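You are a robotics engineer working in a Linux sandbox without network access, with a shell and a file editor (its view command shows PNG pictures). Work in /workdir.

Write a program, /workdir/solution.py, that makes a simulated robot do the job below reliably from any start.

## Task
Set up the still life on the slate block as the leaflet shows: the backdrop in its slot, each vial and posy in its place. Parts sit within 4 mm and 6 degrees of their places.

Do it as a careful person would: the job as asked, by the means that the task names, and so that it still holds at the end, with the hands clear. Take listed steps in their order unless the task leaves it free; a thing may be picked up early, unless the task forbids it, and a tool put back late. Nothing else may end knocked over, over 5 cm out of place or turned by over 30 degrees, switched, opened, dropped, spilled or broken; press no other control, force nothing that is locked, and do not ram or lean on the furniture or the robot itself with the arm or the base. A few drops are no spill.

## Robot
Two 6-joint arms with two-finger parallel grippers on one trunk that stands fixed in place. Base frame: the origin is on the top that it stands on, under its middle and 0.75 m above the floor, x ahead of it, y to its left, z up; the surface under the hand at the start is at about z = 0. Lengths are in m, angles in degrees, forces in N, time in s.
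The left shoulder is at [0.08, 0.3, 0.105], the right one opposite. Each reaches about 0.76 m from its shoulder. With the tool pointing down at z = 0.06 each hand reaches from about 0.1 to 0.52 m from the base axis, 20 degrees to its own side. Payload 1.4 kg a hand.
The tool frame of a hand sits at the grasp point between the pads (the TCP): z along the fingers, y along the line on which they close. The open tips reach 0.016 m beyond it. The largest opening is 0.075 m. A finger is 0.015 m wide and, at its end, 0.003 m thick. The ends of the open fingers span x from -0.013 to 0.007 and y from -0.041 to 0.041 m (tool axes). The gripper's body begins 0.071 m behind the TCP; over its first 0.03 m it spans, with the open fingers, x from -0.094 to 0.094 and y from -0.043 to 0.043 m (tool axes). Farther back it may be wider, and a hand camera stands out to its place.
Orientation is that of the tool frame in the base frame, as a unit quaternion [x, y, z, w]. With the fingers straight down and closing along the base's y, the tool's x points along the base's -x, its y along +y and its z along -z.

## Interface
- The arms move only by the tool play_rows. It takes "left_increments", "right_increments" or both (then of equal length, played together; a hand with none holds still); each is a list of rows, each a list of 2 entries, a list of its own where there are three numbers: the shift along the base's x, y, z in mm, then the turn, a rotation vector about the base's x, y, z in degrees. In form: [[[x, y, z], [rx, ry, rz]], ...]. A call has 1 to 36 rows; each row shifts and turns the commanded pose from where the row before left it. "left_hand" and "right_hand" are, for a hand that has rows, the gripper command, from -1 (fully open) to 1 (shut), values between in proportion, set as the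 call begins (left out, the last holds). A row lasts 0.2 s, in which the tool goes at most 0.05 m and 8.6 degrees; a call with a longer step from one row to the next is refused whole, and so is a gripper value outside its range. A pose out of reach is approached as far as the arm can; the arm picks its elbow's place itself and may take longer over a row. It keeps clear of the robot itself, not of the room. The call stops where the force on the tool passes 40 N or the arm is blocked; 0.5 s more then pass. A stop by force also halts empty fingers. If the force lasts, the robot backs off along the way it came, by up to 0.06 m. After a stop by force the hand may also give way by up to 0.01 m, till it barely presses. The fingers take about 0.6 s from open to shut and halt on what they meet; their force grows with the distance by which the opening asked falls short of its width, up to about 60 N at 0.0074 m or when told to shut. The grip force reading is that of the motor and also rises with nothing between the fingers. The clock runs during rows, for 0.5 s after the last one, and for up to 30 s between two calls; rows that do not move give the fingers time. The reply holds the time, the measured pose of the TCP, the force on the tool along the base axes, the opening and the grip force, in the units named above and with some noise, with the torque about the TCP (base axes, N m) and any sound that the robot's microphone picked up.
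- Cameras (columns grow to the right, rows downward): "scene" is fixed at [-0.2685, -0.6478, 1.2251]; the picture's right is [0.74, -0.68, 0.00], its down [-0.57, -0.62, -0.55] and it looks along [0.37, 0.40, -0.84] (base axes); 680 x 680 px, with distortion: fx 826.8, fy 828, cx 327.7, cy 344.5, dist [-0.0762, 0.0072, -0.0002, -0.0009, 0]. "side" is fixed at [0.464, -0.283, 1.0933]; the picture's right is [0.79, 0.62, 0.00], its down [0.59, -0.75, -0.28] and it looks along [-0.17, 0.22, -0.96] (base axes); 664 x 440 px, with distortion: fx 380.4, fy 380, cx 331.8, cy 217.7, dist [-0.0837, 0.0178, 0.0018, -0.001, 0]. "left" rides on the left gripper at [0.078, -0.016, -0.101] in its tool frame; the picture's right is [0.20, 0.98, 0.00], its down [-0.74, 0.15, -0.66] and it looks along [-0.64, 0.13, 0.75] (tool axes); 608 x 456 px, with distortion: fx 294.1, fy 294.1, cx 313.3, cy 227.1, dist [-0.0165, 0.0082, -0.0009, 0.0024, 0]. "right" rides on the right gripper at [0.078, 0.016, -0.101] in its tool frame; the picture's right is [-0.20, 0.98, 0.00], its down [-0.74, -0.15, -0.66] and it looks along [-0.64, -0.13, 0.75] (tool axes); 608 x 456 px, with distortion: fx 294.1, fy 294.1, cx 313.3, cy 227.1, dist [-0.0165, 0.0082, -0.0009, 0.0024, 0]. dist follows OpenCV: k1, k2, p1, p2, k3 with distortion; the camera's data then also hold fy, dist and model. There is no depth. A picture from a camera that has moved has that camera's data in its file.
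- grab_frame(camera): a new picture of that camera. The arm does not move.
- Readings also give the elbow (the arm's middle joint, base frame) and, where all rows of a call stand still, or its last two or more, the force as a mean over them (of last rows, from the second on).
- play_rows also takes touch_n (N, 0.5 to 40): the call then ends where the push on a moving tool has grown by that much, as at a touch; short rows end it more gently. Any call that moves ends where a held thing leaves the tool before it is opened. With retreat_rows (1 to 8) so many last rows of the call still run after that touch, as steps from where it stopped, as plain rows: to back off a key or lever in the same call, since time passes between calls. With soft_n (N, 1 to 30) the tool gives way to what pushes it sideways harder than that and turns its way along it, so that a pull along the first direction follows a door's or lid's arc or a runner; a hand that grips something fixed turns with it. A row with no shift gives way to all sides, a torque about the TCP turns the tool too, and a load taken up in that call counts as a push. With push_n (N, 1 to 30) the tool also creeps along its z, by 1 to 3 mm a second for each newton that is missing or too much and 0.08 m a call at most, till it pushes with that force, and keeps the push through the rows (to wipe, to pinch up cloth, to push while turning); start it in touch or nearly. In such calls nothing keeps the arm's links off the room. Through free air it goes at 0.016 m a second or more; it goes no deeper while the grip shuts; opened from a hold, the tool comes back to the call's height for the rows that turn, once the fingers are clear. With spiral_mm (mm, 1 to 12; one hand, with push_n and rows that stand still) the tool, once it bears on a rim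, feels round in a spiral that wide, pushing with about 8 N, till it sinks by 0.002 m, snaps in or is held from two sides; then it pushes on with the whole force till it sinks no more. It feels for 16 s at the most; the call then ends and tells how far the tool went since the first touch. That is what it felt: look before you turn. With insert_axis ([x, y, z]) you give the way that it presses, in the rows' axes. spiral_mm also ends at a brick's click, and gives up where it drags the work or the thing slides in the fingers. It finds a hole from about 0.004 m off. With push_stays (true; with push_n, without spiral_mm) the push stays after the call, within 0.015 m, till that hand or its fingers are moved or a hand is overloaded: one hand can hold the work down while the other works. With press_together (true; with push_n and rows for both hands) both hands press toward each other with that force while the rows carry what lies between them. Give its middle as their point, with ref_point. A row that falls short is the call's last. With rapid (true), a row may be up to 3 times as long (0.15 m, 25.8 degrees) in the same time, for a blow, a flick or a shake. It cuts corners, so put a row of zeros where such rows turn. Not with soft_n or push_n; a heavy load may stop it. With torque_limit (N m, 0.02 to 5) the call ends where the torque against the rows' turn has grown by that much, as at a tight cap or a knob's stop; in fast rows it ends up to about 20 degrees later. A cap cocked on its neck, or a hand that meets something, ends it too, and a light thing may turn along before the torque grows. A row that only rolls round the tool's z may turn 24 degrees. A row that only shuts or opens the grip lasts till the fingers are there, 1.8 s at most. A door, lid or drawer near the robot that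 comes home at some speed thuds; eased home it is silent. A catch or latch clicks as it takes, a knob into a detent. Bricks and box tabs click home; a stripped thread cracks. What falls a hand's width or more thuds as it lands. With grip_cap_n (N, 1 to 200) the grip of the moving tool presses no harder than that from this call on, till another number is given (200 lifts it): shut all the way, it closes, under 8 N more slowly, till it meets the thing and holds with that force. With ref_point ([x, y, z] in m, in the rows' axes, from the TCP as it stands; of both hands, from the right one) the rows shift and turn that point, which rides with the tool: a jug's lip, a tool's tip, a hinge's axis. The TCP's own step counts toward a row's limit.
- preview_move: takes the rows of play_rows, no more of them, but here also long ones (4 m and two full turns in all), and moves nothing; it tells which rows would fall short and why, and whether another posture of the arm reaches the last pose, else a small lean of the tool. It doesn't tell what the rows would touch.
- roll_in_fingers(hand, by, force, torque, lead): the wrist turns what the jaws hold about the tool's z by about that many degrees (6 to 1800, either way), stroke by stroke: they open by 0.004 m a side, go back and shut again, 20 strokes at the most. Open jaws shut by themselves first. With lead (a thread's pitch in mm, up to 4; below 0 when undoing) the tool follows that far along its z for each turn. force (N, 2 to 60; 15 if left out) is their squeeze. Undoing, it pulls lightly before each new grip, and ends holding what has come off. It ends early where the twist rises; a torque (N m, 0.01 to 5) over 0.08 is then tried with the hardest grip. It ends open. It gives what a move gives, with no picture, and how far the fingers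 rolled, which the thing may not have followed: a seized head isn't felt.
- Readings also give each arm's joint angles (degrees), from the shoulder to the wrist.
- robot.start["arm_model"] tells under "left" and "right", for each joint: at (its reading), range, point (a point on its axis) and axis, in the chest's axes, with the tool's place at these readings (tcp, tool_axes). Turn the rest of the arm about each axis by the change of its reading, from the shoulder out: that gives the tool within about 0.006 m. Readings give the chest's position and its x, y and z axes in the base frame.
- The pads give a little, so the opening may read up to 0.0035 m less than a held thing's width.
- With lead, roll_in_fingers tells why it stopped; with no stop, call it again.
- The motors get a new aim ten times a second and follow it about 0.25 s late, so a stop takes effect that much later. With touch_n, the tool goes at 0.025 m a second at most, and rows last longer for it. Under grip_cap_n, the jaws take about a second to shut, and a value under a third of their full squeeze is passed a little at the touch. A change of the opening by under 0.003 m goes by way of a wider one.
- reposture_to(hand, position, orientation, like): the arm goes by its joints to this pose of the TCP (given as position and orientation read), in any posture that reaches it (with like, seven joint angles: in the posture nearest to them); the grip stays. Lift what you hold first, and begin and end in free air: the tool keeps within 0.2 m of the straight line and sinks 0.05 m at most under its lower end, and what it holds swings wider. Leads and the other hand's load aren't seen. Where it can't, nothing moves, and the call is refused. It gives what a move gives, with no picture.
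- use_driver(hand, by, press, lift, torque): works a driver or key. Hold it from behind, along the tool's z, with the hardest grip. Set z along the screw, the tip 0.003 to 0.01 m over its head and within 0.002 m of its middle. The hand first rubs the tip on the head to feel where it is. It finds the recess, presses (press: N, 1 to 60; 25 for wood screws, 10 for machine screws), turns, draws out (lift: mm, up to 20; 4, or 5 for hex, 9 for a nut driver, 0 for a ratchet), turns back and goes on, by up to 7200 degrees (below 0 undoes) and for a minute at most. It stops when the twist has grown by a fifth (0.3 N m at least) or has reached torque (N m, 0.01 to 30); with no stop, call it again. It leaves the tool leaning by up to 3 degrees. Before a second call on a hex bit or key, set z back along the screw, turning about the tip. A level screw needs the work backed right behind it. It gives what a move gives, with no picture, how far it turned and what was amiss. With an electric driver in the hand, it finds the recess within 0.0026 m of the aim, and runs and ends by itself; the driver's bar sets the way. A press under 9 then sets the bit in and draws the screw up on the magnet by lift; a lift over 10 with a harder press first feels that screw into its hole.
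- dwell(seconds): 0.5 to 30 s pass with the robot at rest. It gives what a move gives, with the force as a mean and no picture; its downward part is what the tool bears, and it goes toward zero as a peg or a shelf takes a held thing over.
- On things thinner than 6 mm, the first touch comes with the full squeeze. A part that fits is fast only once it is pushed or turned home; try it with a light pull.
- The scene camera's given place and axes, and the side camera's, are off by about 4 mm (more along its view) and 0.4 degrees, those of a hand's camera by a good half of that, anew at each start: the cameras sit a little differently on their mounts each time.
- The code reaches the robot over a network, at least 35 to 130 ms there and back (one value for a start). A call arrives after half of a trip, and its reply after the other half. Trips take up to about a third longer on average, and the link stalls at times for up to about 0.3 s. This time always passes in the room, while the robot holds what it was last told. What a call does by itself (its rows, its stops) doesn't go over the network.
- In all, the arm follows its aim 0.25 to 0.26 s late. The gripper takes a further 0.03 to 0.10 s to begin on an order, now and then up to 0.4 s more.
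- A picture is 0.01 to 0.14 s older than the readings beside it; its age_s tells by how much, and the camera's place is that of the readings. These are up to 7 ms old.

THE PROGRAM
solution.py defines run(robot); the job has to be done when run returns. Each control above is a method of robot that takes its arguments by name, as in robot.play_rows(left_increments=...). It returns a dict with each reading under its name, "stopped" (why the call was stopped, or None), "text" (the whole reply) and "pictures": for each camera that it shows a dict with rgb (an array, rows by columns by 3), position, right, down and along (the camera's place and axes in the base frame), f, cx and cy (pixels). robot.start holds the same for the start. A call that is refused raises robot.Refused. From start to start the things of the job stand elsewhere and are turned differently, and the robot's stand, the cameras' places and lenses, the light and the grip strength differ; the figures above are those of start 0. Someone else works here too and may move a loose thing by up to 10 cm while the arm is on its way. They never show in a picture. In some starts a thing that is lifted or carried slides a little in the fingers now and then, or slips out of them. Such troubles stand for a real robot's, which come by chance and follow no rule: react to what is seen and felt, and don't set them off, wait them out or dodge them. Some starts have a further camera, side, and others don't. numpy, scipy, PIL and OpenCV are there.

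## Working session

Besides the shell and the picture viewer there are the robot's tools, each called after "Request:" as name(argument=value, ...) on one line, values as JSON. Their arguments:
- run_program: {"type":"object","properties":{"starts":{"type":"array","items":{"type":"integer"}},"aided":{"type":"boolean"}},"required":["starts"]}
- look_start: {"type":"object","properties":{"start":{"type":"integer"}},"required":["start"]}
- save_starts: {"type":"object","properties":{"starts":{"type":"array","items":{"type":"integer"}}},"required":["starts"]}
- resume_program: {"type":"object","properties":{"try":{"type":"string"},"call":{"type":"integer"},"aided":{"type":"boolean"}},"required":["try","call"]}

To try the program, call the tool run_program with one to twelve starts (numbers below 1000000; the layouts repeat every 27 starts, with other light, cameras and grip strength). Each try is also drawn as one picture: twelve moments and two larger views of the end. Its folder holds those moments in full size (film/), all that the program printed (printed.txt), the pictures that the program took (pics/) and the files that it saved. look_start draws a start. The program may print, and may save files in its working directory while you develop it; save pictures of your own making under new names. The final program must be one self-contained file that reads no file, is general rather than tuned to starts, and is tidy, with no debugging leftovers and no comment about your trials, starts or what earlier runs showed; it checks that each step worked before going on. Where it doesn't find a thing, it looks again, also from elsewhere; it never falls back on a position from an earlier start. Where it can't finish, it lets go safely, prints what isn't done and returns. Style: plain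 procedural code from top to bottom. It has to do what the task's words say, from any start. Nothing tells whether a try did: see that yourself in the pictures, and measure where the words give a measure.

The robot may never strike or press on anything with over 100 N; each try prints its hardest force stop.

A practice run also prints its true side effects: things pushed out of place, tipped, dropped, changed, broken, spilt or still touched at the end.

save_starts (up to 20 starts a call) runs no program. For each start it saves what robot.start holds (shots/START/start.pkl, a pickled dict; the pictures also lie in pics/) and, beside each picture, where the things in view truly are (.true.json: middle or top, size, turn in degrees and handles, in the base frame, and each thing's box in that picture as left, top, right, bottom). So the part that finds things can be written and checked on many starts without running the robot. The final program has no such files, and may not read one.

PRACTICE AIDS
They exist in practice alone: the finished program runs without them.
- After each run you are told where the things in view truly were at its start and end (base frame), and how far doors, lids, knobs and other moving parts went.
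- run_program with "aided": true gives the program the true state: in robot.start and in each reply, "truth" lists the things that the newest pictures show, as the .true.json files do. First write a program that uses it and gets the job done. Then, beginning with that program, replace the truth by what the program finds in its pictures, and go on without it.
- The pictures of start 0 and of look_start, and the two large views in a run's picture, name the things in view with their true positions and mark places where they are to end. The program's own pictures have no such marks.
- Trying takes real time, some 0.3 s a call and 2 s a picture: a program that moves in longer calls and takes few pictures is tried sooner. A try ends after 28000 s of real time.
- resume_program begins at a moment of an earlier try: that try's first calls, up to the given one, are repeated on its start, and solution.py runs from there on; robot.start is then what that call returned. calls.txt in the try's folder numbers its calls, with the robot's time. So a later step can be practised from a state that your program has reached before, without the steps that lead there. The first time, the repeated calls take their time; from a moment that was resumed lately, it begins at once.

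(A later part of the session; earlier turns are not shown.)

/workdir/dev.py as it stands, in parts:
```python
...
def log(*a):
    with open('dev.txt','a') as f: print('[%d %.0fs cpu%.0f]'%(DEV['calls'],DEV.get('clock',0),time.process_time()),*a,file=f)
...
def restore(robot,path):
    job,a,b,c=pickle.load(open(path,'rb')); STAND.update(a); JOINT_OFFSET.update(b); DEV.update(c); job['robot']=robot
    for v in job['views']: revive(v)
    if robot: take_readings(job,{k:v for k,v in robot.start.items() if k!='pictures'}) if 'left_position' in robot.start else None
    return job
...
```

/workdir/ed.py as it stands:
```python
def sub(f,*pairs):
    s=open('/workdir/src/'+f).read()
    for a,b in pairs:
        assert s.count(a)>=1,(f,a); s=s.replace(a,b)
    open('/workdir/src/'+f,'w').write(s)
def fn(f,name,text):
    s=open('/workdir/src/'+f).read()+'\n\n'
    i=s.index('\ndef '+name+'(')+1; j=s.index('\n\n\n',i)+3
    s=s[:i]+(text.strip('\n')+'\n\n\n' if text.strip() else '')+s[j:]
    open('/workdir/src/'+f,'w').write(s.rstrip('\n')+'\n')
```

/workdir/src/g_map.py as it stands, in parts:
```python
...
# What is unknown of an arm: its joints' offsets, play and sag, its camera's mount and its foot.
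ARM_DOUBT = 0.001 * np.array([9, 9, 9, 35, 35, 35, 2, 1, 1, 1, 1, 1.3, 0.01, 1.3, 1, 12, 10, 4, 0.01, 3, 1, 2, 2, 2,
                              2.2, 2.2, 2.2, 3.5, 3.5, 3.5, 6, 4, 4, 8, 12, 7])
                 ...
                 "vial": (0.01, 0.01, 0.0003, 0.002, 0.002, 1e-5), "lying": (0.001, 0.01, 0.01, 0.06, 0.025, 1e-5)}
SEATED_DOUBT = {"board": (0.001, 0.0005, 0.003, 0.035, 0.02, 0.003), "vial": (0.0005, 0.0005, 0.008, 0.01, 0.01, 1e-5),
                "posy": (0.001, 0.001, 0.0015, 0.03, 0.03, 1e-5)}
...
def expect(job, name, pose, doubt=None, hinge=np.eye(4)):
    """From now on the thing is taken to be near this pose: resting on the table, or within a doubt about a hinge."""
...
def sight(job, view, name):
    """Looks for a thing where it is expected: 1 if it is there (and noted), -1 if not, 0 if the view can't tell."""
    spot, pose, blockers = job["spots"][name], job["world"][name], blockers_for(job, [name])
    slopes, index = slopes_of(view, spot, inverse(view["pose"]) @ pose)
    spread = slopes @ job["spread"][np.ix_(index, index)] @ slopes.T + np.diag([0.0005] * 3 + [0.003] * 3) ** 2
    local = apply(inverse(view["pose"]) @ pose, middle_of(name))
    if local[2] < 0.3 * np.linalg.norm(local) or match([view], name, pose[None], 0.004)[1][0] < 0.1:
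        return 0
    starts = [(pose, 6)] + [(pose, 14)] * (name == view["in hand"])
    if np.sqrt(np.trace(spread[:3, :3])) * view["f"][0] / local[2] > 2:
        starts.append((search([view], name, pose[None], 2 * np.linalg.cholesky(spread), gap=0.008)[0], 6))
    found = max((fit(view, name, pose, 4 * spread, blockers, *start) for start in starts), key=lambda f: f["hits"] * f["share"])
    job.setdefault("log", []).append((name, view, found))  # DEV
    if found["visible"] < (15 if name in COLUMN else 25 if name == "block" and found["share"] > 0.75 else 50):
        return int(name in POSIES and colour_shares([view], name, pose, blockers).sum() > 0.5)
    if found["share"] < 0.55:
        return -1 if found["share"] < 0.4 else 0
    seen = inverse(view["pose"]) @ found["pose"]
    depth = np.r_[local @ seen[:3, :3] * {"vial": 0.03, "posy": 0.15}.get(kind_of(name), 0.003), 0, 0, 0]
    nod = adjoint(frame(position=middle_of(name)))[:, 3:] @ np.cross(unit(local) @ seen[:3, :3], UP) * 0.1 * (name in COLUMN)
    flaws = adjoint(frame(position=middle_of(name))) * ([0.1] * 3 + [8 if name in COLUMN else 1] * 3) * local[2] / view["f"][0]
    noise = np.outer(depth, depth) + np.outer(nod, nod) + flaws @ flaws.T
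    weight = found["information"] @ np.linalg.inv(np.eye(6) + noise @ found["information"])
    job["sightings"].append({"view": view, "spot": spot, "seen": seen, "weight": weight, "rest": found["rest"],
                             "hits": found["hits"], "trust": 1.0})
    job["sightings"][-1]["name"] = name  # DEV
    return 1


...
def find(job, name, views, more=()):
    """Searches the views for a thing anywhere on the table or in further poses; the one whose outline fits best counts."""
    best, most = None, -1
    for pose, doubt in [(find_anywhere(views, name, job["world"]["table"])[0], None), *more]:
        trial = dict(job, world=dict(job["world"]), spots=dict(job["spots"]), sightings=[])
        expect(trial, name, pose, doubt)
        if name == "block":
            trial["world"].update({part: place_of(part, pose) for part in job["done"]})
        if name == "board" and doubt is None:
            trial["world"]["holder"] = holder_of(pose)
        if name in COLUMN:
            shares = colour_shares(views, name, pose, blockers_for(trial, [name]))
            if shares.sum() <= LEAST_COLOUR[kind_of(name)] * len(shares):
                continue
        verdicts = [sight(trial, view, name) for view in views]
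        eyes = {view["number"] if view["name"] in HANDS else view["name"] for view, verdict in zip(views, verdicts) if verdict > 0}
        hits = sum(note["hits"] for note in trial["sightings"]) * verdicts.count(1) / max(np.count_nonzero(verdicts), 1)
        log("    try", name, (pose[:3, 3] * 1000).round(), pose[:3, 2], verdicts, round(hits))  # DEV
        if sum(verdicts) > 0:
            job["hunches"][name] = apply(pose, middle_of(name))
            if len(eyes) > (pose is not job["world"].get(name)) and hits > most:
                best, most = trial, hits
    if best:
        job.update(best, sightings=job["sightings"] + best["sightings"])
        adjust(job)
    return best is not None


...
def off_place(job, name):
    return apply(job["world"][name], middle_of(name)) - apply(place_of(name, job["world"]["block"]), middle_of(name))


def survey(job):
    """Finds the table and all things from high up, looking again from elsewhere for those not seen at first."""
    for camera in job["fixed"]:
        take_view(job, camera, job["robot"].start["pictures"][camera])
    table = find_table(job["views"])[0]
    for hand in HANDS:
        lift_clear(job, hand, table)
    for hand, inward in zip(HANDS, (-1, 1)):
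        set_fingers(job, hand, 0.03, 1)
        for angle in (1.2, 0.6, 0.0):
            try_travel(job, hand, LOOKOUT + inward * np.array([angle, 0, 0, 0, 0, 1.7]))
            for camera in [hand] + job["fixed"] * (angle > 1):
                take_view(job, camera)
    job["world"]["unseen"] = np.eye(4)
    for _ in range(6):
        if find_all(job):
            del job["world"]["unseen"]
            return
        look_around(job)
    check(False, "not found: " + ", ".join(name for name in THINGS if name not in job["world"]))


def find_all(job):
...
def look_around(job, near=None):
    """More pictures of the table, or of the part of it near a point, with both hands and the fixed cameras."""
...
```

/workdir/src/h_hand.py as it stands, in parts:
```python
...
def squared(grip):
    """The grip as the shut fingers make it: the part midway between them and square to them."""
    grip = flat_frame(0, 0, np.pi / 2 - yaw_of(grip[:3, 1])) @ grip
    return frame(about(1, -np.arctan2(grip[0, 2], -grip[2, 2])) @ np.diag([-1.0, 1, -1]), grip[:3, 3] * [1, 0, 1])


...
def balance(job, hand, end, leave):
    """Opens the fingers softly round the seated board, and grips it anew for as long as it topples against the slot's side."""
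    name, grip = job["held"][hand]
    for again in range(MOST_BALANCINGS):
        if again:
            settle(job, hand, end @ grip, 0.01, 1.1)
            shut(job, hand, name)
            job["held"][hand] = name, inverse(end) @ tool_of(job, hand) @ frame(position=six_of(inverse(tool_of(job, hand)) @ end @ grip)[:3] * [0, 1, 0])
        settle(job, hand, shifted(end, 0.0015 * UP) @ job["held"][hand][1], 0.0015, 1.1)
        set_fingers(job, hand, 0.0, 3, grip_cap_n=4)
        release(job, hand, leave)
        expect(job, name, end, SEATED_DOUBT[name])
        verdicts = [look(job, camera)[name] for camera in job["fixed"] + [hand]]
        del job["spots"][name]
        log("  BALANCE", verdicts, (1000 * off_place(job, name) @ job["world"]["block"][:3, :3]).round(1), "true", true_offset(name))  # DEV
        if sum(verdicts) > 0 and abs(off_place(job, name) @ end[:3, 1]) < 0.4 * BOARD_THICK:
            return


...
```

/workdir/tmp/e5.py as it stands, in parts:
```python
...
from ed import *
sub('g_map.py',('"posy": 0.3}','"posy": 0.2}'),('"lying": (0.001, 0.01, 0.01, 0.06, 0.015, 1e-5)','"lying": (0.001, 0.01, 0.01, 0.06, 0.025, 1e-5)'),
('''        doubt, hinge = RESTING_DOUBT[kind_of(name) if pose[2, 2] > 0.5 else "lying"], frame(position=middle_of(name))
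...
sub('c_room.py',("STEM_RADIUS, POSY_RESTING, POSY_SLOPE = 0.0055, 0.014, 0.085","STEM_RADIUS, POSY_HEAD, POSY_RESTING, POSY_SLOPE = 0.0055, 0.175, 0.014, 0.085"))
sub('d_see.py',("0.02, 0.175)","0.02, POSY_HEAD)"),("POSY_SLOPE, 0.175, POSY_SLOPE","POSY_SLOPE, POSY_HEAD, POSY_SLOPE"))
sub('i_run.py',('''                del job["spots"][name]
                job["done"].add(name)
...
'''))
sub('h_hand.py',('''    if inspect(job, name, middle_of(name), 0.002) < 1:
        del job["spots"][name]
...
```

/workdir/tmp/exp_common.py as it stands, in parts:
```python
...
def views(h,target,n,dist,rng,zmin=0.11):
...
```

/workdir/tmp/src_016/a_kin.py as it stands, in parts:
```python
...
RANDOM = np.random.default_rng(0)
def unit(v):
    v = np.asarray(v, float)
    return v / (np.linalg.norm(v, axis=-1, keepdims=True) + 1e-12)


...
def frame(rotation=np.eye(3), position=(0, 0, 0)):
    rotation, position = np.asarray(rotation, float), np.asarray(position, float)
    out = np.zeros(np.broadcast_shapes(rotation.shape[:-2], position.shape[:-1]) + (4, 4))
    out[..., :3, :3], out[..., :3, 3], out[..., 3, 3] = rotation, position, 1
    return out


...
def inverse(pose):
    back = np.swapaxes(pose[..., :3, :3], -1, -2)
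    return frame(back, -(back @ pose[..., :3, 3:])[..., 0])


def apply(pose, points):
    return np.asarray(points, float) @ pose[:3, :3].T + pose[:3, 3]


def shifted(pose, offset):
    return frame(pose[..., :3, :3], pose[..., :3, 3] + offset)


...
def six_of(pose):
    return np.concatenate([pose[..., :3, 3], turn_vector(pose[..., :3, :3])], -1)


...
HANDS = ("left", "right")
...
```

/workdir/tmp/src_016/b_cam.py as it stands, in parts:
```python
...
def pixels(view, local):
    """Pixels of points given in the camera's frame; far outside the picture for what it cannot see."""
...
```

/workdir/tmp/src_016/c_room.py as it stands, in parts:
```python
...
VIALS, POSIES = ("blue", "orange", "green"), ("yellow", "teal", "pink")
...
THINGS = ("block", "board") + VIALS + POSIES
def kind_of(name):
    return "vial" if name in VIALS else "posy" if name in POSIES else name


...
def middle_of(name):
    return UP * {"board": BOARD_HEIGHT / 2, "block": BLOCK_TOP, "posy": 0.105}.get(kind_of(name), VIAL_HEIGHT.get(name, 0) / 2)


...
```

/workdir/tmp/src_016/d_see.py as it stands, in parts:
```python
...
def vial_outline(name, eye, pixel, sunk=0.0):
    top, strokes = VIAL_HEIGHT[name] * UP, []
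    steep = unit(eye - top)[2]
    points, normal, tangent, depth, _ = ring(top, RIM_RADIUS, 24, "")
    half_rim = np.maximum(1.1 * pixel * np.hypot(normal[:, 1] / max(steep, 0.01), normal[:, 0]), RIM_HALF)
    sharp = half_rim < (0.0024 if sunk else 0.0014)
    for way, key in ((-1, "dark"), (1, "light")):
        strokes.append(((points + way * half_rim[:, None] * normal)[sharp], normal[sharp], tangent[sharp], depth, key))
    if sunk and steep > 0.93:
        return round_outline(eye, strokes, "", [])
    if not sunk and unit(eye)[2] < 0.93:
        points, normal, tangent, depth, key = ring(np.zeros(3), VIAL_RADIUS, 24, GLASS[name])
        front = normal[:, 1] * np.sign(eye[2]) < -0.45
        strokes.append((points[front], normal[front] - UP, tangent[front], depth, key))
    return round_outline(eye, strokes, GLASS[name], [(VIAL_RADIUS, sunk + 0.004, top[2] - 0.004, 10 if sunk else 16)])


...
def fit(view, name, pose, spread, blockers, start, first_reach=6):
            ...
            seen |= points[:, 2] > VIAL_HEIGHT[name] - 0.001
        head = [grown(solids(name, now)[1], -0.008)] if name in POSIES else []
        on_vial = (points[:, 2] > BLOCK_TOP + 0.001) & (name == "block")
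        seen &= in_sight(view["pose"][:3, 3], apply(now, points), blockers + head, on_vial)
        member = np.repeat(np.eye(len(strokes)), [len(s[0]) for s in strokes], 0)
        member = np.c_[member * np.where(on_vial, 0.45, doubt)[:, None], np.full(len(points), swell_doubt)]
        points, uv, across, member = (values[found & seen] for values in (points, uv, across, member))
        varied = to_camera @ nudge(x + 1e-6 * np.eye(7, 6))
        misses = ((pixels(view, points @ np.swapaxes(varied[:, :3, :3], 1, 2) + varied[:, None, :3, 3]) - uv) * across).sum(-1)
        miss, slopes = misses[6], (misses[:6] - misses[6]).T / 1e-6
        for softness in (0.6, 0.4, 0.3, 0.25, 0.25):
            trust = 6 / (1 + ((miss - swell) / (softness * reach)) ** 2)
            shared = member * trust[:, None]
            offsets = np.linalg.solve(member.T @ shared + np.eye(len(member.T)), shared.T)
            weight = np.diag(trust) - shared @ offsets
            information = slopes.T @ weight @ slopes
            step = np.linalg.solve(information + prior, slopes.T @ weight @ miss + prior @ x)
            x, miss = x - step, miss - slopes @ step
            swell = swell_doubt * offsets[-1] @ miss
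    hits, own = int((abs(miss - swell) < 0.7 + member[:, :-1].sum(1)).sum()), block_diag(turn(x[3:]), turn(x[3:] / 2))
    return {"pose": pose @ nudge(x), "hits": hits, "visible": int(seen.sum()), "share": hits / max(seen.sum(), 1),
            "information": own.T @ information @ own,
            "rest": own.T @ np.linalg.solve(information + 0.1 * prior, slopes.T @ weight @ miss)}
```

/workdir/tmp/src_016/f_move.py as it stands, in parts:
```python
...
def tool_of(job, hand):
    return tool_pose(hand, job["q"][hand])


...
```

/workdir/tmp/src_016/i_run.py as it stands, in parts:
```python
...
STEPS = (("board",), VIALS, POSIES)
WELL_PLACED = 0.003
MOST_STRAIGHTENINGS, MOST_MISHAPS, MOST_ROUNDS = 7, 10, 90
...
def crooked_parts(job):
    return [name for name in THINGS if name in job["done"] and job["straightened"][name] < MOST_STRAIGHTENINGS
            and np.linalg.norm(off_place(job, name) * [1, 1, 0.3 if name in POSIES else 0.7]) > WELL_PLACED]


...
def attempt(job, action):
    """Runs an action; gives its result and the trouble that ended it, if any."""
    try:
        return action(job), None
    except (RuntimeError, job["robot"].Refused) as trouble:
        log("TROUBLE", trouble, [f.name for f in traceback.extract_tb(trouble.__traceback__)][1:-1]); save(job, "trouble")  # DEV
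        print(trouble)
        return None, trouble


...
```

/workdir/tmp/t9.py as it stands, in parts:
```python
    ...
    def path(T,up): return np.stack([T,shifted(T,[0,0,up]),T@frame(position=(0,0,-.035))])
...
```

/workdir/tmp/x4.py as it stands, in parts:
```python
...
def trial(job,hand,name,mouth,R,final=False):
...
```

```bash
cd /workdir && cat src/e_plan.py; cat fake.py
```

```text
from c_room import *
# ---------------------------------------------------------------- grips and ways

OPENING = {"board": 0.026, "vial": 0.042, "posy": 0.032}
LETTING_GO = {"board": 0.02, "vial": 0.034, "posy": 0.024}
THICKNESS = {"board": BOARD_THICK, "vial": 2 * VIAL_RADIUS, "posy": 2 * STEM_RADIUS}
ROOMY, TIGHT, HOVER = 0.014, 0.003, 0.01
BOARD_TWISTS = np.radians([0, 6, -6, 12, -12, 17, -17])  # where no grip is square to it, the board turns into the fingers
NO_LOAD = np.zeros((0, 4))


def obstacles_for(job, hand, without=(), berth=0.0):
    return body_solids(hand, job["q"][OTHER[hand]], berth) + [
        solid for name, pose in job["world"].items() if name not in without for solid in solids(name, pose)]


def gap_to_part(name, grips, balls):
    centres = balls[:, :3] @ np.swapaxes(grips[..., :3, :3], -1, -2) + grips[..., None, :3, 3]
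    return np.min([(np.linalg.norm(np.maximum(abs(centres - centre) - half, 0), axis=-1) - rounding - balls[:, 3]).min(-1)
                   for _, centre, half, rounding, _ in solids(name, np.eye(4))], 0)


def exits_of(name, grips):
    """For each grip, three shifts in the part's frame that free the open fingers, and which of them are of use."""
    back = -grips[:, :3, 2]
    ways = np.stack([back, UP + 0 * back, unit(back * [1, 1, 0] + [1e-6, 0, 0])], 1)
    lengths = np.arange(0.02, 0.125, 0.01)
    moved = shifted(grips[:, None, None], ways[:, :, None] * lengths[:, None])
    free = gap_to_part(name, moved, FINGER_BALLS) > 0.014
    unhindered = np.minimum(gap_to_part(name, moved, PALM_BALLS),
                            gap_to_part(name, moved, FINGER_BALLS + [0, OPENING[kind_of(name)] / 2, 0, 0])) > 0
    usable = (free & np.logical_and.accumulate(unhindered, -1)).any(-1)
    return ways * lengths[free.argmax(-1)][..., None], usable


def grips_of(name):
    """The tool's poses in a part's frame that hold it, and how much less each is liked."""
    kind = kind_of(name)
    if kind == "board":
        options = [(x, z, lean, 0, 0.01 * abs(x)) for x in (-0.08, -0.06, -0.03, 0, 0.03, 0.06, 0.08)
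                   for z in (0.06, 0.1, 0.14, 0.17, 0.19, 0.21) for lean in range(-110, 111, 10)]
    elif kind == "vial":
        top = VIAL_HEIGHT[name]
        options = [(0, z, lean, 0, 0.03 * z + 0.003 * (abs(lean) < 20)) for z in (top - 0.012, max(0.038, top - 0.034))
                   for lean in (-90, -75, -60, -45, -30, -15, 0, 15, 30, 45, 60)]
    else:
        options = [(0, z, lean, back, 0.03 * (0.104 - z) + 0.3 * back) for z in (0.06, 0.08, 0.104) for back in (0, 0.007)
                   for lean in (-120, -95, -80, -68, -58, -50, -42, 45, 55, 64, 72, 82, 100, 125)]
    x, z, lean, back, dislike = np.array(options).T
    grips = frame(about(1, -np.radians(lean)) @ np.diag([-1.0, 1, -1]), np.c_[x, 0 * x, z])
    grips = grips @ frame(position=np.c_[0.003 * (kind == "vial") + 0 * x, 0 * x, -back])
    camera = [0.083, 0, -0.107, 0.018]
    fingers = FINGER_BALLS + [0, THICKNESS[kind] / 2, 0, 0]
    usable = (gap_to_part(name, grips, np.vstack([PALM_BALLS, camera])) > 0.003) & (gap_to_part(name, grips, fingers) > -0.007)
    return grips[usable], dislike[usable]


def ways_in(name, grips):
    """The ways by which a held part can enter its place: poses relative to the seated part, the deepest first."""
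    if name not in POSIES:
        return [(frame(position=np.outer((0, BLOCK_TOP - BLOCK_FLOOR + HOVER), UP))[:, None], 0.0)]
    full = VIAL_HEIGHT[VIAL_OF[name]] - VIAL_FLOOR
    deep = np.clip(grips[:, 2, 3] - 0.026, 0.03, full)
    shallow = np.clip(full + grips[:, 2, 3] - 0.118, 0.034, full)
    ways = []
    for depth, lean, dislike in ((deep, 0, 0), (shallow, 0, 0.002), (shallow, -10, 0.004), (shallow, 10, 0.004)):
        depths = np.array([depth, 0.014 + 0 * deep, -HOVER + 0 * deep])
        leans = np.radians([0.3 * lean, lean, lean])[:, None]
        ways.append((frame(about(1, leans), full * UP) @ frame(position=-depths[..., None] * UP), dislike))
    return ways


def rate(job, hand, name, pose, grips, placing=False, extra=()):
    """For each grip, the most room that the hand has at a part's pose and on its way to and from there."""
    obstacles = obstacles_for(job, hand, [name]) + list(extra)
    width = (LETTING_GO if placing else OPENING)[kind_of(name)]
    spins = pose @ frame(about(2, np.radians(np.arange(0, 360, 180 if name == "board" else 6))))
    spins = spins[abs(spins[:, 2, 1]) < 0.45]
    best = [{"score": -1.0}] * len(grips)
    for steps, dislike in ways_in(name, grips) if placing else [(np.eye(4)[None, None], 0.0)]:
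        parts = np.broadcast_to(spins[None, :, None] @ steps[:, None], (len(steps), len(spins), len(grips), 4, 4))
        if not placing:
            parts = np.concatenate([parts, shifted(parts, 0.028 * UP)])
        q, room = joints_for(hand, parts @ grips)
        wanted = np.array([choice["score"] for choice in best]) < ROOMY - dislike
        spin, grip = np.nonzero((room.min(0) > 0) & wanted)
        if not len(grip):
            continue
        score = room_score(hand, q[:, spin, grip], room[:, spin, grip], obstacles, width)
        spin, grip, score = spin[score > 0], grip[score > 0], score[score > 0]
        if not len(grip):
            continue
        released = steps[0] @ grips  # a posy that is let go early sinks on between the fingers
        exits, usable = exits_of(name, released)
        usable &= (gap_to_part(name, released, np.vstack([PALM_BALLS, FINGER_BALLS + [0, width / 2, 0, 0]])) > 0)[:, None]
        away = spins[spin, None] @ shifted(released[grip, None], exits[grip] * np.reshape((0.5, 1), (2, 1, 1, 1)))
        scores = room_score(hand, *joints_for(hand, away), obstacles, width)
        scores = np.where(usable[grip], np.minimum(scores, score[:, None]), -1) - [0, 0.001, 0.001]
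        scores -= dislike + 0.01 * abs(spins[spin, 2, 1:2]) + 0.001 * (q[0, spin, grip, 4:5] ** 2)
        for g in np.unique(grip):
            k = np.flatnonzero(grip == g)[scores[grip == g].max(1).argmax()]
            if scores[k].max() > best[g]["score"]:
                best[g] = {"score": scores[k].max(), "hand": hand, "grip": grips[g], "parts": parts[:, spin[k], g],
                           "away": away[1, k, scores[k].argmax()]}
    return best


def room_score(hand, q, room, obstacles, width):
    """The least of the gaps and of the joints' room (0.2 m a radian) along the first axis; little gain once roomy."""
    gaps = np.zeros(room.shape)
    if (room > 0).any():
        gaps[room > 0] = clearance(hand, q[room > 0], obstacles, width, limit=0.03)
    least = np.minimum(gaps, 0.2 * room + TIGHT * (room > 0)).min(0)
    return np.minimum(least, 0.016 + 0.2 * least)


def scores_of(choices):
    return np.array([choice["score"] for choice in choices])


def resting_pose(name, x, y, yaw):
    if name in POSIES:
        return lying(flat_frame(x, y, yaw), POSY_RESTING, 0.105, POSY_SLOPE)
    return flat_frame(x, y, yaw)


def free_spots(job, name, count):
    """Poses on the table where a part can be put down to be taken anew, the roomiest first."""
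    poses = np.array([resting_pose(name, *spot) for spot in RANDOM.uniform((0.08, -0.6, -np.pi), (0.52, 0.3, np.pi), (8 * count, 3))])
    centres = part_balls(name)[:, :3] @ np.swapaxes(poses[:, :3, :3], 1, 2) + poses[:, None, :3, 3]
    things = [rod(foot, foot + 0.1 * UP, 0.1) for foot in (FOOT["left"], FOOT["right"], 0 * UP)] + [
        solid for other, pose in job["world"].items() if other != name for solid in solids(other, pose)]
    gaps = np.min([np.linalg.norm(np.maximum(abs((centres - centre) @ rotation) - half, 0), axis=-1).min(1) - rounding
                   for rotation, centre, half, rounding, _ in things], 0)
    gaps[~on_table(job["world"]["table"], centres, 0.07).all(1)] = 0
    order = np.argsort(-np.minimum(gaps, 0.06), kind="stable")
    return poses[order[gaps[order] > 0.03][:count]]


def plan_transfer(job, name):
    """How to take a part, and where to put it down first if that grip cannot bring it to its place."""
    grips, dislike = grips_of(name)
    for _, grip in job["held"].values():
        grips, dislike = np.concatenate([grip[None], grips]), np.r_[0, dislike]
    dislike = np.tile(dislike, 2)
    goal = place_of(name, job["world"]["block"])
    for twist in BOARD_TWISTS if name == "board" and not job["held"] else (0,):
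        twisted = frame(about(2, twist) @ grips[:, :3, :3], grips[:, :3, 3])
        picks = [choice for hand in HANDS for choice in rate(job, hand, name, job["world"][name], twisted)]
        if scores_of(picks).max() > 2 * TIGHT:
            break
    taking = (scores_of(picks) - dislike * 0.5) * RANDOM.uniform(0.85 ** job["mishaps"], 1, len(picks))
    for hand in job["held"]:
        taking = np.where(np.arange(len(picks)) == HANDS.index(hand) * len(grips), ROOMY, -1.0)
    placing = np.concatenate([scores_of(rate(job, hand, name, goal, grips, True)) for hand in HANDS]) - dislike
    direct = np.minimum(taking, placing)
    score, pick, spot = direct.max(), picks[direct.argmax()], None
    hope = min(taking.max(), placing.max(), ROOMY)
    if score < 0.7 * hope and name == "board":
        for k in np.argsort(-taking * RANDOM.uniform(0.7, 1, len(taking)))[:8]:
            if score < min(0.7 * hope, taking[k]):
                passing = min(taking[k], plan_handover(job, HANDS[k // len(grips)], name, grips[k % len(grips)])["score"])
                if passing > score:
                    score, pick = passing, picks[k]
    elif score < 0.7 * hope:
        useful = (np.maximum(taking, placing) > max(score, 0.4 * hope)).reshape(2, -1)
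        for pose in free_spots(job, name, 150):
            between = np.full(useful.shape, -1.0)
            for k, hand in enumerate(HANDS):
                if useful[k].any():
                    between[k, useful[k]] = scores_of(rate(job, hand, name, pose, grips[useful[k]]))
            first, second = np.minimum(taking, between.ravel()), np.minimum(placing, between.ravel())
            if min(first.max(), second.max()) > max(score, 1.25 * direct.max()) + 0.001:
                score, pick, spot = min(first.max(), second.max()), picks[first.argmax()], pose
            if score > 0.85 * hope:
                break
    return score, pick, spot


def next_part(job, names):
    """Which of these parts to set first, so that the tightest of them has the most room."""
    block, room = job["world"]["block"], {}
    for name in names:
        grips = grips_of(name)[0]
        others = [other for other in names if other != name]
        room[name] = max(scores_of(rate(job, hand, name, job["world"][name], grips)).max() for hand in HANDS)
        for count in range(len(others), -1, -1):
            for earlier in itertools.combinations(others, count):
                extra = [solid for other in earlier for solid in solids(other, place_of(other, block))]
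                best = room.get((name, frozenset(others)), -1)
                for hand in HANDS[::-1]:
                    if best < ROOMY:
                        best = max(best, scores_of(rate(job, hand, name, place_of(name, block), grips, True, extra)).max())
                room[name, frozenset(earlier)] = best
    return max(itertools.permutations(names), key=lambda order: sorted(
        np.minimum([room[order[0]]] + [room[name, frozenset(order[:k])] for k, name in enumerate(order)], ROOMY)))[0]


def plan_handover(job, giver, name, grip, any_grip=False):
    """A pose in the air where the other hand can take the board, if possible by a grip that suits its place."""
    taker = OTHER[giver]
    grips, dislike = grips_of(name)
    parked = dict(job, q=PARKED)
    placing = scores_of(rate(parked, taker, name, place_of(name, job["world"]["block"]), grips, True)) - dislike
    own = scores_of(rate(parked, giver, name, place_of(name, job["world"]["block"]), grips, True)) - dislike
    if any_grip:
        placing = 0.5 * ROOMY - dislike
    elif placing.max() < 0.6 * min(own.max(), ROOMY):
        placing = ROOMY - dislike
    grips, placing = np.concatenate([grips, flat_frame(0, 0, np.pi) @ grips]), np.tile(placing, 2)
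    apart = np.linalg.norm(grips[:, :3, 3] - grip[:3, 3], axis=1) > 0.08
    useful = apart & (placing > 0.5 * min(placing[apart].max(), ROOMY))
    grips, placing = grips[useful], placing[useful]
    exits, usable = exits_of(name, grips)
    count, best = 60000, {"score": 0.0}
    which, way = RANDOM.integers(len(grips), size=count), RANDOM.integers(3, size=count)
    yaw, lean, tilt = RANDOM.uniform(-1, 1, (3, count)) * [[np.pi], [0.9], [0.5]]
    poses = frame(about(2, yaw) @ about(0, lean) @ about(1, tilt), RANDOM.uniform((0.15, -0.25, 0.18), (0.5, 0.25, 0.5), (count, 3)))
    poses = poses @ frame(position=-UP * BOARD_HEIGHT / 2)
    giver_exits, giver_usable = exits_of(name, grip[None])
    leave = giver_exits[0, giver_usable[0].argmax()]
    q_giver, room_giver = joints_for(giver, poses @ shifted(grip, np.outer((0, 1), leave))[:, None])
    q_taker, room_taker = joints_for(taker, poses @ np.stack([grips[which], shifted(grips[which], exits[which, way])]))
    promise = np.minimum(0.1 * np.minimum(room_giver, room_taker).min(0), placing[which]) * usable[which, way]
    promise *= 1 - 0.15 * np.hypot(lean, tilt)
    for k in np.argsort(-promise * RANDOM.uniform(0.6, 1, count))[:400]:
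        if promise[k] > best["score"]:
            there = dict(job, q={giver: q_giver[0, k], taker: q_taker[0, k]})
            gap = min(clearance(giver, q_giver[:, k], obstacles_for(there, giver, [name]), OPENING[name]).min(),
                      clearance(taker, q_taker[:, k], obstacles_for(there, taker, [name]), OPENING[name]).min(),
                      clearance(giver, q_giver[0, k], obstacles_for(parked, giver, [name]), 0, load_of(name, grip))[0])
            if min(0.6 * gap, promise[k]) > best["score"]:
                best = {"score": min(0.6 * gap, promise[k]), "hand": taker, "grip": grips[which[k]], "parts": poses[k][None],
                        "away": poses[k] @ shifted(grips[which[k]], exits[which[k], way[k]]), "leave": leave}
    return best if any_grip or best["score"] > TIGHT else plan_handover(job, giver, name, grip, True)


def load_of(name, grip):
    balls = part_balls(name)
    return np.c_[apply(inverse(grip), balls[:, :3]), balls[:, 3]]


def between(a, b, step):
    return np.linspace(a, b, int(np.linalg.norm((b - a) * JOINT_LEVER) / step) + 2)


def find_way(hand, start, goal, obstacles, width, load, margin):
    """Postures between which the arm moves clear of everything: two random trees, then short cuts."""
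    ends = np.array([start, goal])
    at_ends = clearance(hand, ends, obstacles, width, load)

    def reached(a, b):
        line = between(a, b, 0.008)
        needed = (at_ends - 0.002 + 0.12 * np.linalg.norm((line[:, None] - ends) * JOINT_LEVER, axis=2)).min(1)
        bad = np.flatnonzero(clearance(hand, line, obstacles, width, load) < np.minimum(needed, margin))
        return (b, True) if not len(bad) else (line[max(bad[0] - 2, 0)], False)

    trees = [[[start]], [[goal]]]
    for attempt in range(900):
        grown, other = trees[attempt % 2], trees[1 - attempt % 2]
        aim = grown[RANDOM.integers(len(grown))][-1] + RANDOM.normal(size=6) * RANDOM.choice((0.1, 0.3, 0.8)) * (attempt > 0)
        aim = np.clip(aim, JOINT_LOW + 0.06, JOINT_HIGH - 0.06) if attempt else start
        for tree in (grown, other):
            nearest = tree[np.linalg.norm((np.array([way[-1] for way in tree]) - aim) * JOINT_LEVER, axis=1).argmin()]
            aim, met = reached(nearest[-1], aim)
            tree.append(nearest + [aim])
        if met:
            break
    else:
        return None
    way = trees[0][-1] + trees[1][-1][-2::-1]
    for _ in range(2):
        points = [start] + [q for a, b in zip(way, way[1:]) for q in between(a, b, 0.1)[1:]]
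        way, k = [start], 0
        while k < len(points) - 1:
            k = next((j for j in range(len(points) - 1, k + 1, -1) if reached(points[k], points[j])[1]), k + 1)
            way.append(points[k])
    return way
# kinematic stand-in with oracle sight: catches crashes and planning failures
import sys,os; sys.path[:0]=['/workdir']
from tools import load,full_world,LAY
exec(compile(open('/workdir/solution.py').read(),'/workdir/solution.py','exec'))
os.makedirs('/workdir/tmp/dry',exist_ok=True); os.chdir('/workdir/tmp/dry')
class Fake:
    Refused=KeyError
    def __init__(s,n):
        s.start=load(n); s.r={k:v for k,v in s.start.items() if k!='pictures'}; s.W=full_world(n); s.r['stopped']=None; s.r['text']=''; s.pics=0; s.worst=1
        s.T={h:frame(Rotation.from_quat(s.r[h+'_orientation']).as_matrix(),s.r[h+'_position']) for h in HANDS}; s.q={h:motor_angles(h,s.T[h]) for h in HANDS}
    def dwell(s,**kw): return dict(s.r)
    def play_rows(s,**kw):
        for h in HANDS:
            rows=kw.get(h+'_increments',[]); assert len(rows)<=36
            for d,r in rows:
                assert np.linalg.norm(d)<50 and np.linalg.norm(r)<8.6
                s.T[h]=frame(turn(np.radians(r))@s.T[h][:3,:3],s.T[h][:3,3]+np.array(d)/1000); s.r['clock']+=.2
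                q=motor_angles(h,s.T[h]); t=weight_torques(h,q); D=STICTION+STICTION_UNDER_LOAD*abs(t); q=q+SAG*t; s.q[h]=np.clip(s.q[h],q-.85*D,q+.85*D)
            if h+'_hand' in kw: s.r[h+'_width']=(1-kw[h+'_hand'])*.0375 or THICKNESS[kind_of(CUR[0])]-.001
            T=motor_pose(h,s.q[h]); s.r[h+'_position']=T[:3,3]; s.r[h+'_orientation']=Rotation.from_matrix(T[:3,:3]).as_quat()
        s.r['clock']+=.6; return dict(s.r)
STIFFNESS=STIFFNESS*30
CUR=[None]; Wrap=lambda r:r
def save(*a): pass
LOGS=[]
def log(*a): LOGS.append(a)
def take_view(job,name,*a): job['robot'].pics+=1; job['views']=job['views'][-9:]+[dict(name=name,number=job['robot'].pics)]
def follow_bystanders(job): pass
def find_lost(job,views):
    for n in lost_things(job): expect(job,n,job['robot'].W[n])
    return True
def doubt_at(job,name,point): return np.diag([1,.5,.2])*RANDOM.choice((.0009,.003))**2
def find_all(job):
    for n,P in job['robot'].W.items():
        if n in THINGS: expect(job,n,P)
        else: job['world'][n]=P
    return True
def sight(job,v,n): return 1
def adjust(job): pass
def search(v,n,p,*a,**k): return p[0],1
_rg=reach_and_grip
def reach_and_grip(job,name,*a): CUR[0]=name; return _rg(job,name,*a)
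_fw=find_way
def find_way(*a):
    t=time.time(); w=_fw(*a)
    if time.time()-t>2 or w is None: print('   slow way %.1fs'%(time.time()-t),CUR,w is not None,sys._getframe(2).f_code.co_name,clearance(a[0],np.array(a[1:3]),*a[3:6])*1000)
    return w
for s in (LAY[int(sys.argv[1])::2] if len(sys.argv)==2 else map(int,sys.argv[2:])):
    f=Fake(s); t=time.time(); LOGS.clear(); import io,contextlib; o=io.StringIO()
    with contextlib.redirect_stdout(o): run(f)
    print(o.getvalue().strip().split('\n')[-1][:40],o.getvalue().count('slow'),end=' '); print(s,'clock %d pics %d cpu %d plans %d'%(f.r['clock'],f.pics,time.time()-t,sum(a[0]=='PLAN' for a in LOGS)),{str(a[1:]) for a in LOGS if a[0]=='TROUBLE'},'MB',resource.getrusage(0).ru_maxrss//1024,flush=True)
    if sys.argv[1]=='v': [print(*a) for a in LOGS]
```

```bash
cd /workdir && cat > tmp/t31.py <<'E'
# benchmark of single sightings of resting things from a perturbed expectation
exec(open('/workdir/an.py').read())
sight=_sight
import collections
R=collections.defaultdict(list); bad=[]
runs=sorted(glob.glob('/workdir/runs/01[4-9]*/job_*cal.pkl'))[int(sys.argv[1])::2]
for p in runs:
    job=restore(None,p); rng=np.random.default_rng(1); RANDOM=np.random.default_rng(2)
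    if 'TROUBLE' in open(os.path.dirname(p)+'/dev.txt').read().split('saved cal')[0]: continue
    W=dict(job['world']); seen=set(); views=[]
    for v in job['views']:
        v.setdefault('seated',set()); v.setdefault('in hand',None)
        if v['name'] in HANDS or (v['name'] not in seen and v['call']>0): views.append(v); seen.add(v['name'])
    for name in THINGS:
        for v in views:
            if v['name'] in HANDS and rng.random()<.5: continue
            t=dict(job,world=dict(W),spots=dict(job['spots']),sightings=[],log=[])
            expect(t,name,shifted(W[name],rng.normal(0,.003,3)*[1,1,0]))
            r=sight(t,v,name)
            if t['log']:
                f=t['log'][0][2]; e=1000*np.linalg.norm(apply(f['pose'],middle_of(name))-apply(W[name],middle_of(name)))
                R[kind_of(name),v['name'] in HANDS].append((r,e))
                if r<0: bad.append((p.split('/')[3],v['file'][2:-4],name,f['hits'],f['visible']))
for k in sorted(R):
    a=np.array(R[k]); print(k,[(a[:,0]==s).sum() for s in (1,0,-1)],np.percentile(a[a[:,0]==1,1],[50,90,99]).round(1))
print(bad)
E
(OMP_NUM_THREADS=1 python tmp/t31.py 0 > tmp/o0.txt & OMP_NUM_THREADS=1 python tmp/t31.py 1 > tmp/o1.txt; wait); cat tmp/o0.txt tmp/o1.txt | sed 's/np.int64//g' | cut -c1-900
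```

```text
('block', False) [(22), (0), (0)] [0.5 1.2 1.7]
('block', True) [(122), (6), (1)] [ 0.2  0.7 19. ]
('board', False) [(22), (0), (0)] [1.4 5.4 7.9]
('board', True) [(64), (18), (0)] [ 1.   6.  21.8]
('posy', False) [(59), (1), (0)] [ 1.   5.1 10.3]
('posy', True) [(216), (20), (2)] [ 3.2 10.9 27.5]
('vial', False) [(52), (3), (1)] [ 0.6  6.6 19.9]
('vial', True) [(166), (18), (2)] [ 1.6  7.4 21.9]
[('014_start0', '019_left', 'block', 19, 77), ('014_start0', '005_side', 'green', 4, 32), ('014_start0', '017_left', 'pink', 17, 44), ('014_start6', '018_left', 'green', 19, 60), ('016_start35', '025_right', 'pink', 5, 18), ('018_start79', '011_right', 'green', 11, 32)]
('block', False) [(17), (1), (0)] [0.5 0.8 1.9]
('block', True) [(103), (3), (0)] [0.3 0.7 2.2]
('board', False) [(14), (3), (0)] [1.7 3.9 4.2]
('board', True) [(57), (18), (0)] [ 0.8  1.8 13.6]
('posy', False) [(52), (0), (0)] [ 1.3  4.1 11.2]
('posy', True) [(165), (11), (2)] [ 2.7 12.6 23.1]
('vial', False) [(39), (2), (0)] [ 0.8  9.3 15.9]
('vial', True) [(132), (25), (2)] [ 1.4  4.1 14.6]
[('016_start51', '026_right', 'blue', 9, 32), ('016_start51', '026_right', 'green', 6, 32), ('018_start62', '016_left', 'yellow', 11, 33), ('018_start62', '026_right', 'yellow', 13, 36)]
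```

```bash
cd /workdir && cp -r src tmp/src_018 && python - <<'E'
from ed import *
sub('d_see.py',
("""        misses = ((pixels(view, points @ np.swapaxes(varied[:, :3, :3], 1, 2) + varied[:, None, :3, 3]) - uv) * across).sum(-1)
        miss, slopes = misses[6], (misses[:6] - misses[6]).T / 1e-6
""","""        drawn = pixels(view, points @ np.swapaxes(varied[:, :3, :3], 1, 2) + varied[:, None, :3, 3])
        moves = (drawn[:6] - drawn[6]) / 1e-6
        miss, slopes = ((drawn[6] - uv) * across).sum(-1), (moves * across).sum(-1).T
        traced, damping = x, np.einsum("anc,bnc->ab", moves, moves) / max(len(points), 1) / (0.3 * reach) ** 2
"""),
("step = np.linalg.solve(information + prior, slopes.T @ weight @ miss + prior @ x)","step = np.linalg.solve(information + prior + damping, slopes.T @ weight @ miss + prior @ x + damping @ (x - traced))"),
("if not sunk and unit(eye)[2] < 0.93:","if not sunk and top[2] * np.hypot(*unit(eye)[:2]) > 0.004 + 3 * pixel:"))
E
(OMP_NUM_THREADS=1 python tmp/t31.py 0 > tmp/o0.txt & OMP_NUM_THREADS=1 python tmp/t31.py 1 > tmp/o1.txt; wait); cat tmp/o0.txt tmp/o1.txt | sed 's/np.int64//g' | cut -c1-900
```

```text
('block', False) [(22), (0), (0)] [0.5 1.2 1.6]
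('block', True) [(122), (6), (1)] [ 0.3  0.7 19. ]
('board', False) [(22), (0), (0)] [1.4 5.8 8. ]
('board', True) [(64), (18), (0)] [ 1.1  5.5 13.8]
('posy', False) [(59), (1), (0)] [ 1.2  5.1 16.6]
('posy', True) [(214), (24), (0)] [ 4.  17.9 34.6]
('vial', False) [(54), (2), (0)] [0.5 1.3 3.3]
('vial', True) [(166), (19), (1)] [ 1.4  6.5 21.2]
[('014_start0', '019_left', 'block', 19, 77), ('014_start6', '018_left', 'green', 19, 60)]
('block', False) [(17), (1), (0)] [0.5 0.8 1.9]
('block', True) [(102), (3), (1)] [0.3 0.7 1.2]
('board', False) [(14), (3), (0)] [2.2 3.3 3.9]
('board', True) [(57), (18), (0)] [0.8 3.7 8.9]
('posy', False) [(52), (0), (0)] [ 1.5  6.2 16.7]
('posy', True) [(163), (14), (1)] [ 3.9 16.1 36. ]
('vial', False) [(39), (2), (0)] [0.7 1.7 6.4]
('vial', True) [(132), (26), (1)] [ 1.2  3.5 10.5]
[('014_start4', '006_left', 'orange', 4, 32), ('018_start62', '016_left', 'block', 63, 160), ('018_start62', '026_right', 'yellow', 10, 34)]
```

```bash
cd /workdir && for k in 0.8 100; do sed -i -E "s/\/ \([0-9.]+ \* reach\) \*\* 2$/\/ ($k * reach) ** 2/" src/d_see.py; grep -c "($k \* reach)" src/d_see.py; (OMP_NUM_THREADS=1 python tmp/t31.py 0 > tmp/o0.txt & OMP_NUM_THREADS=1 python tmp/t31.py 1 > tmp/o1.txt; wait); cat tmp/o0.txt tmp/o1.txt | sed 's/np.int64//g' | cut -c1-900; done
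```

```text
1
('block', False) [(22), (0), (0)] [0.5 1.3 1.6]
('block', True) [(122), (6), (1)] [ 0.3  0.7 19. ]
('board', False) [(22), (0), (0)] [1.4 5.2 7.6]
('board', True) [(64), (18), (0)] [ 1.1  6.  25.5]
('posy', False) [(59), (1), (0)] [ 1.   5.7 10.1]
('posy', True) [(215), (21), (2)] [ 3.5 14.6 36. ]
('vial', False) [(55), (0), (1)] [0.5 1.8 6. ]
('vial', True) [(167), (18), (1)] [ 1.4  5.5 21.5]
[('014_start0', '019_left', 'block', 19, 77), ('014_start0', '017_left', 'pink', 16, 41), ('014_start11', '005_side', 'blue', 8, 32), ('014_start6', '018_left', 'green', 19, 60), ('016_start35', '025_right', 'pink', 6, 16)]
('block', False) [(17), (1), (0)] [0.5 0.8 1.9]
('block', True) [(102), (4), (0)] [0.3 0.7 1.4]
('board', False) [(14), (3), (0)] [1.7 3.9 4.2]
('board', True) [(56), (19), (0)] [ 0.8  3.  13.3]
('posy', False) [(52), (0), (0)] [ 1.5  8.1 18. ]
('posy', True) [(164), (13), (1)] [ 3.  14.5 34.5]
('vial', False) [(39), (2), (0)] [0.7 2.  4.7]
('vial', True) [(134), (24), (1)] [ 1.1  3.4 14.5]
[('014_start4', '006_left', 'orange', 3, 41), ('018_start62', '026_right', 'yellow', 12, 34)]
1
('block', False) [(22), (0), (0)] [0.5 1.2 1.7]
('block', True) [(122), (6), (1)] [ 0.2  0.7 19. ]
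('board', False) [(22), (0), (0)] [1.4 5.4 7.9]
('board', True) [(64), (18), (0)] [ 1.   6.  21.8]
('posy', False) [(59), (1), (0)] [ 1.   5.5 10.3]
('posy', True) [(215), (21), (2)] [ 3.2 10.9 27.5]
('vial', False) [(54), (2), (0)] [ 0.4  1.8 17.8]
('vial', True) [(167), (18), (1)] [ 1.4  6.8 21.9]
[('014_start0', '019_left', 'block', 19, 77), ('014_start0', '017_left', 'pink', 17, 44), ('014_start6', '018_left', 'green', 19, 60), ('016_start35', '025_right', 'pink', 5, 18)]
('block', False) [(17), (1), (0)] [0.5 0.8 1.9]
('block', True) [(103), (3), (0)] [0.3 0.7 2.2]
('board', False) [(14), (3), (0)] [1.7 3.9 4.2]
('board', True) [(57), (18), (0)] [ 0.8  1.8 13.7]
('posy', False) [(52), (0), (0)] [ 1.3  4.1 11.2]
('posy', True) [(165), (11), (2)] [ 2.6 12.  19.7]
('vial', False) [(39), (2), (0)] [0.6 1.5 7. ]
('vial', True) [(134), (23), (2)] [ 1.1  3.5 14.5]
[('014_start4', '006_left', 'orange', 2, 41), ('016_start51', '025_left', 'blue', 6, 16), ('018_start62', '016_left', 'yellow', 11, 33), ('018_start62', '026_right', 'yellow', 12, 36)]
```

```bash
cd /workdir && cp tmp/src_018/d_see.py src/d_see.py && python - <<'E'
from ed import *
sub('d_see.py',("if not sunk and unit(eye)[2] < 0.93:","if not sunk and (eye[2] < 0 or top[2] * np.hypot(*unit(eye)[:2]) > 0.004 + 3 * pixel):"))
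sub('g_map.py',
('"board": (0.001, 0.0005, 0.003, 0.035','"board": (0.001, 0.0005, 0.0012, 0.035'),
('25 if name == "block" and found["share"] > 0.75 else 50','25 if found["share"] > 0.75 else 50'),
('[9, 9, 9, 35, 35, 35,','[9, 9, 9, 45, 45, 45,'),
('''        eyes = {view["number"] if view["name"] in HANDS else view["name"] for view, verdict in zip(views, verdicts) if verdict > 0}
        hits = sum(note["hits"] for note in trial["sightings"]) * verdicts.count(1) / max(np.count_nonzero(verdicts), 1)
''','''        votes = list({view["number"] if view["name"] in HANDS else view["name"]: verdict
                      for view, verdict in zip(views, verdicts) if verdict}.values())
        hits = sum(note["hits"] for note in trial["sightings"]) * votes.count(1) / max(len(votes), 1)
'''),
('''        if sum(verdicts) > 0:
            job["hunches"][name] = apply(pose, middle_of(name))
            if len(eyes) > (pose is not job["world"].get(name)) and hits > most:
                best, most = trial, hits
''','''        if votes and sum(votes) >= 0:
            job["hunches"][name] = apply(pose, middle_of(name))
        if sum(votes) > 0 and votes.count(1) > (pose is not job["world"].get(name)) and hits > most:
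            best, most = trial, hits
'''),
('''    for _ in range(6):
        if find_all(job):
            del job["world"]["unseen"]
            return
        look_around(job)
''','''    for round_ in range(9):
        if find_all(job):
            del job["world"]["unseen"]
            return
        hunches = [point for name, point in job["hunches"].items() if name not in job["spots"]]
        look_around(job, hunches[0] if hunches and round_ % 3 < 2 else None)
'''))
sub('h_hand.py',
('''            job["held"][hand] = name, inverse(end) @ tool_of(job, hand) @ frame(position=six_of(inverse(tool_of(job, hand)) @ end @ grip)[:3] * [0, 1, 0])
''','''            job["held"][hand] = name, squared(inverse(end) @ tool_of(job, hand))
'''))
sub('i_run.py',
('except (RuntimeError, job["robot"].Refused) as trouble:','except Exception as trouble:'),
('log("TROUBLE", trouble, [f.name for f in traceback.extract_tb(trouble.__traceback__)][1:-1])','log("TROUBLE", trouble, [f.name for f in traceback.extract_tb(trouble.__traceback__)][1:-1], "" if isinstance(trouble, RuntimeError) else "BUG " + traceback.format_exc())'),
('WELL_PLACED = 0.003','WELL_PLACED = {"board": (0.003, 0.0018, 0.004), "vial": (0.003, 0.003, 0.004), "posy": (0.003, 0.003, 0.01)}'),
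('''np.linalg.norm(off_place(job, name) * [1, 1, 0.3 if name in POSIES else 0.7]) > WELL_PLACED]''','''np.linalg.norm(off_place(job, name) @ job["world"]["block"][:3, :3] / WELL_PLACED[kind_of(name)]) > 1]'''))
E
grep -n "blocked" runs/01[4-8]*/dev.txt | cut -c1-170 | head -20; python build.py dev.py && (OMP_NUM_THREADS=1 timeout 560 python fake.py x 2 5 9 13 > tmp/o0.txt 2>&1 & OMP_NUM_THREADS=1 timeout 560 python fake.py x 10 12 15 16 > tmp/o1.txt 2>&1; wait); cat tmp/o0.txt tmp/o1.txt | cut -c1-600
```

```text
runs/016_start30/dev.txt:39:[169 383s cpu74] STOPPED stopped in row 21 (right hand): the arm was blocked; the commanded pose is now the measured one
runs/016_start30/dev.txt:238:[663 1393s cpu225] STOPPED stopped in row 23 (right hand): the arm was blocked; the commanded pose is now the measured one
runs/016_start30/dev.txt:241:RuntimeError: the right arm was stopped: stopped in row 23 (right hand): the arm was blocked; the commanded pose is now the measured one
The still life is set up. 1 2 clock 828 pics 263 cpu 35 plans 13 set() MB 116
The still life is set up. 2 5 clock 827 pics 250 cpu 37 plans 11 set() MB 119
The still life is set up. 0 9 clock 876 pics 265 cpu 31 plans 12 set() MB 120
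The still life is set up. 0 13 clock 844 pics 273 cpu 33 plans 13 set() MB 120
The still life is set up. 2 10 clock 800 pics 244 cpu 37 plans 10 set() MB 116
The still life is set up. 0 12 clock 926 pics 289 cpu 37 plans 13 set() MB 179
The still life is set up. 3 15 clock 839 pics 254 cpu 52 plans 12 set() MB 179
The still life is set up. 0 16 clock 828 pics 272 cpu 35 plans 13 set() MB 179
```

```bash
cd /workdir && python - <<'E'
from ed import *
sub('h_hand.py',
('''name, squared(inverse(end) @ tool_of(job, hand))
''','''name, shifted(grip, (inverse(end) @ tool_of(job, hand) - grip)[:3, 3] * [1, 0, 1])
'''))
E
python build.py dev.py && OMP_NUM_THREADS=1 timeout 500 python tmp/t26.py '016*' | cut -c1-200
```

```text
016_start28 True [ 0.4  0.3 -0.1] [ 0.7 -0.6  0.2] [1, 0, 0, 0, 1, 2, 7] ['9/9', '11/11'] cpu 20
016_start30 True [0.6 0.2 0.3] [-3.6  0.2 -0.7] [1, 1, 1, 1, 2, 1, 1] ['10/10', '8/10'] cpu 16
016_start31 True [0.4 0.  0.2] [ 0.7 -0.6  0.2] [0, 0, 0, 0, 1, 2, 3] ['11/11', '12/12'] cpu 17
016_start33 True [ 0.1  0.2 -0. ] [ 0.7 -0.2 -0.1] [0, 0, 0, 0, 2, 3, 6] ['9/10', '15/16'] cpu 14
016_start34 True [0.4 0.3 0.2] [ 0.2 -0.6  0.3] [0, 0, 0, 0, 1, 3, 1] ['7/8', '13/13'] cpu 18
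016_start35 True [ 1.1  0.3 -0.3] [ 0.5 -0.7  0.2] [1, 1, 0, 0, 4, 1, 0] ['11/11', '14/14'] cpu 18
016_start51 False [0.9 1.  0.4] [ 0.9 -0.4  0.1] ['board', 'blue', 0, 0, 2, 3, 4] ['6/6', '9/10'] cpu 20
016_start52 True [0.1 0.6 0.4] [ 0.9 -0.9  0.5] [1, 0, 1, 1, 2, 4, 4] ['10/10', '14/14'] cpu 19
```

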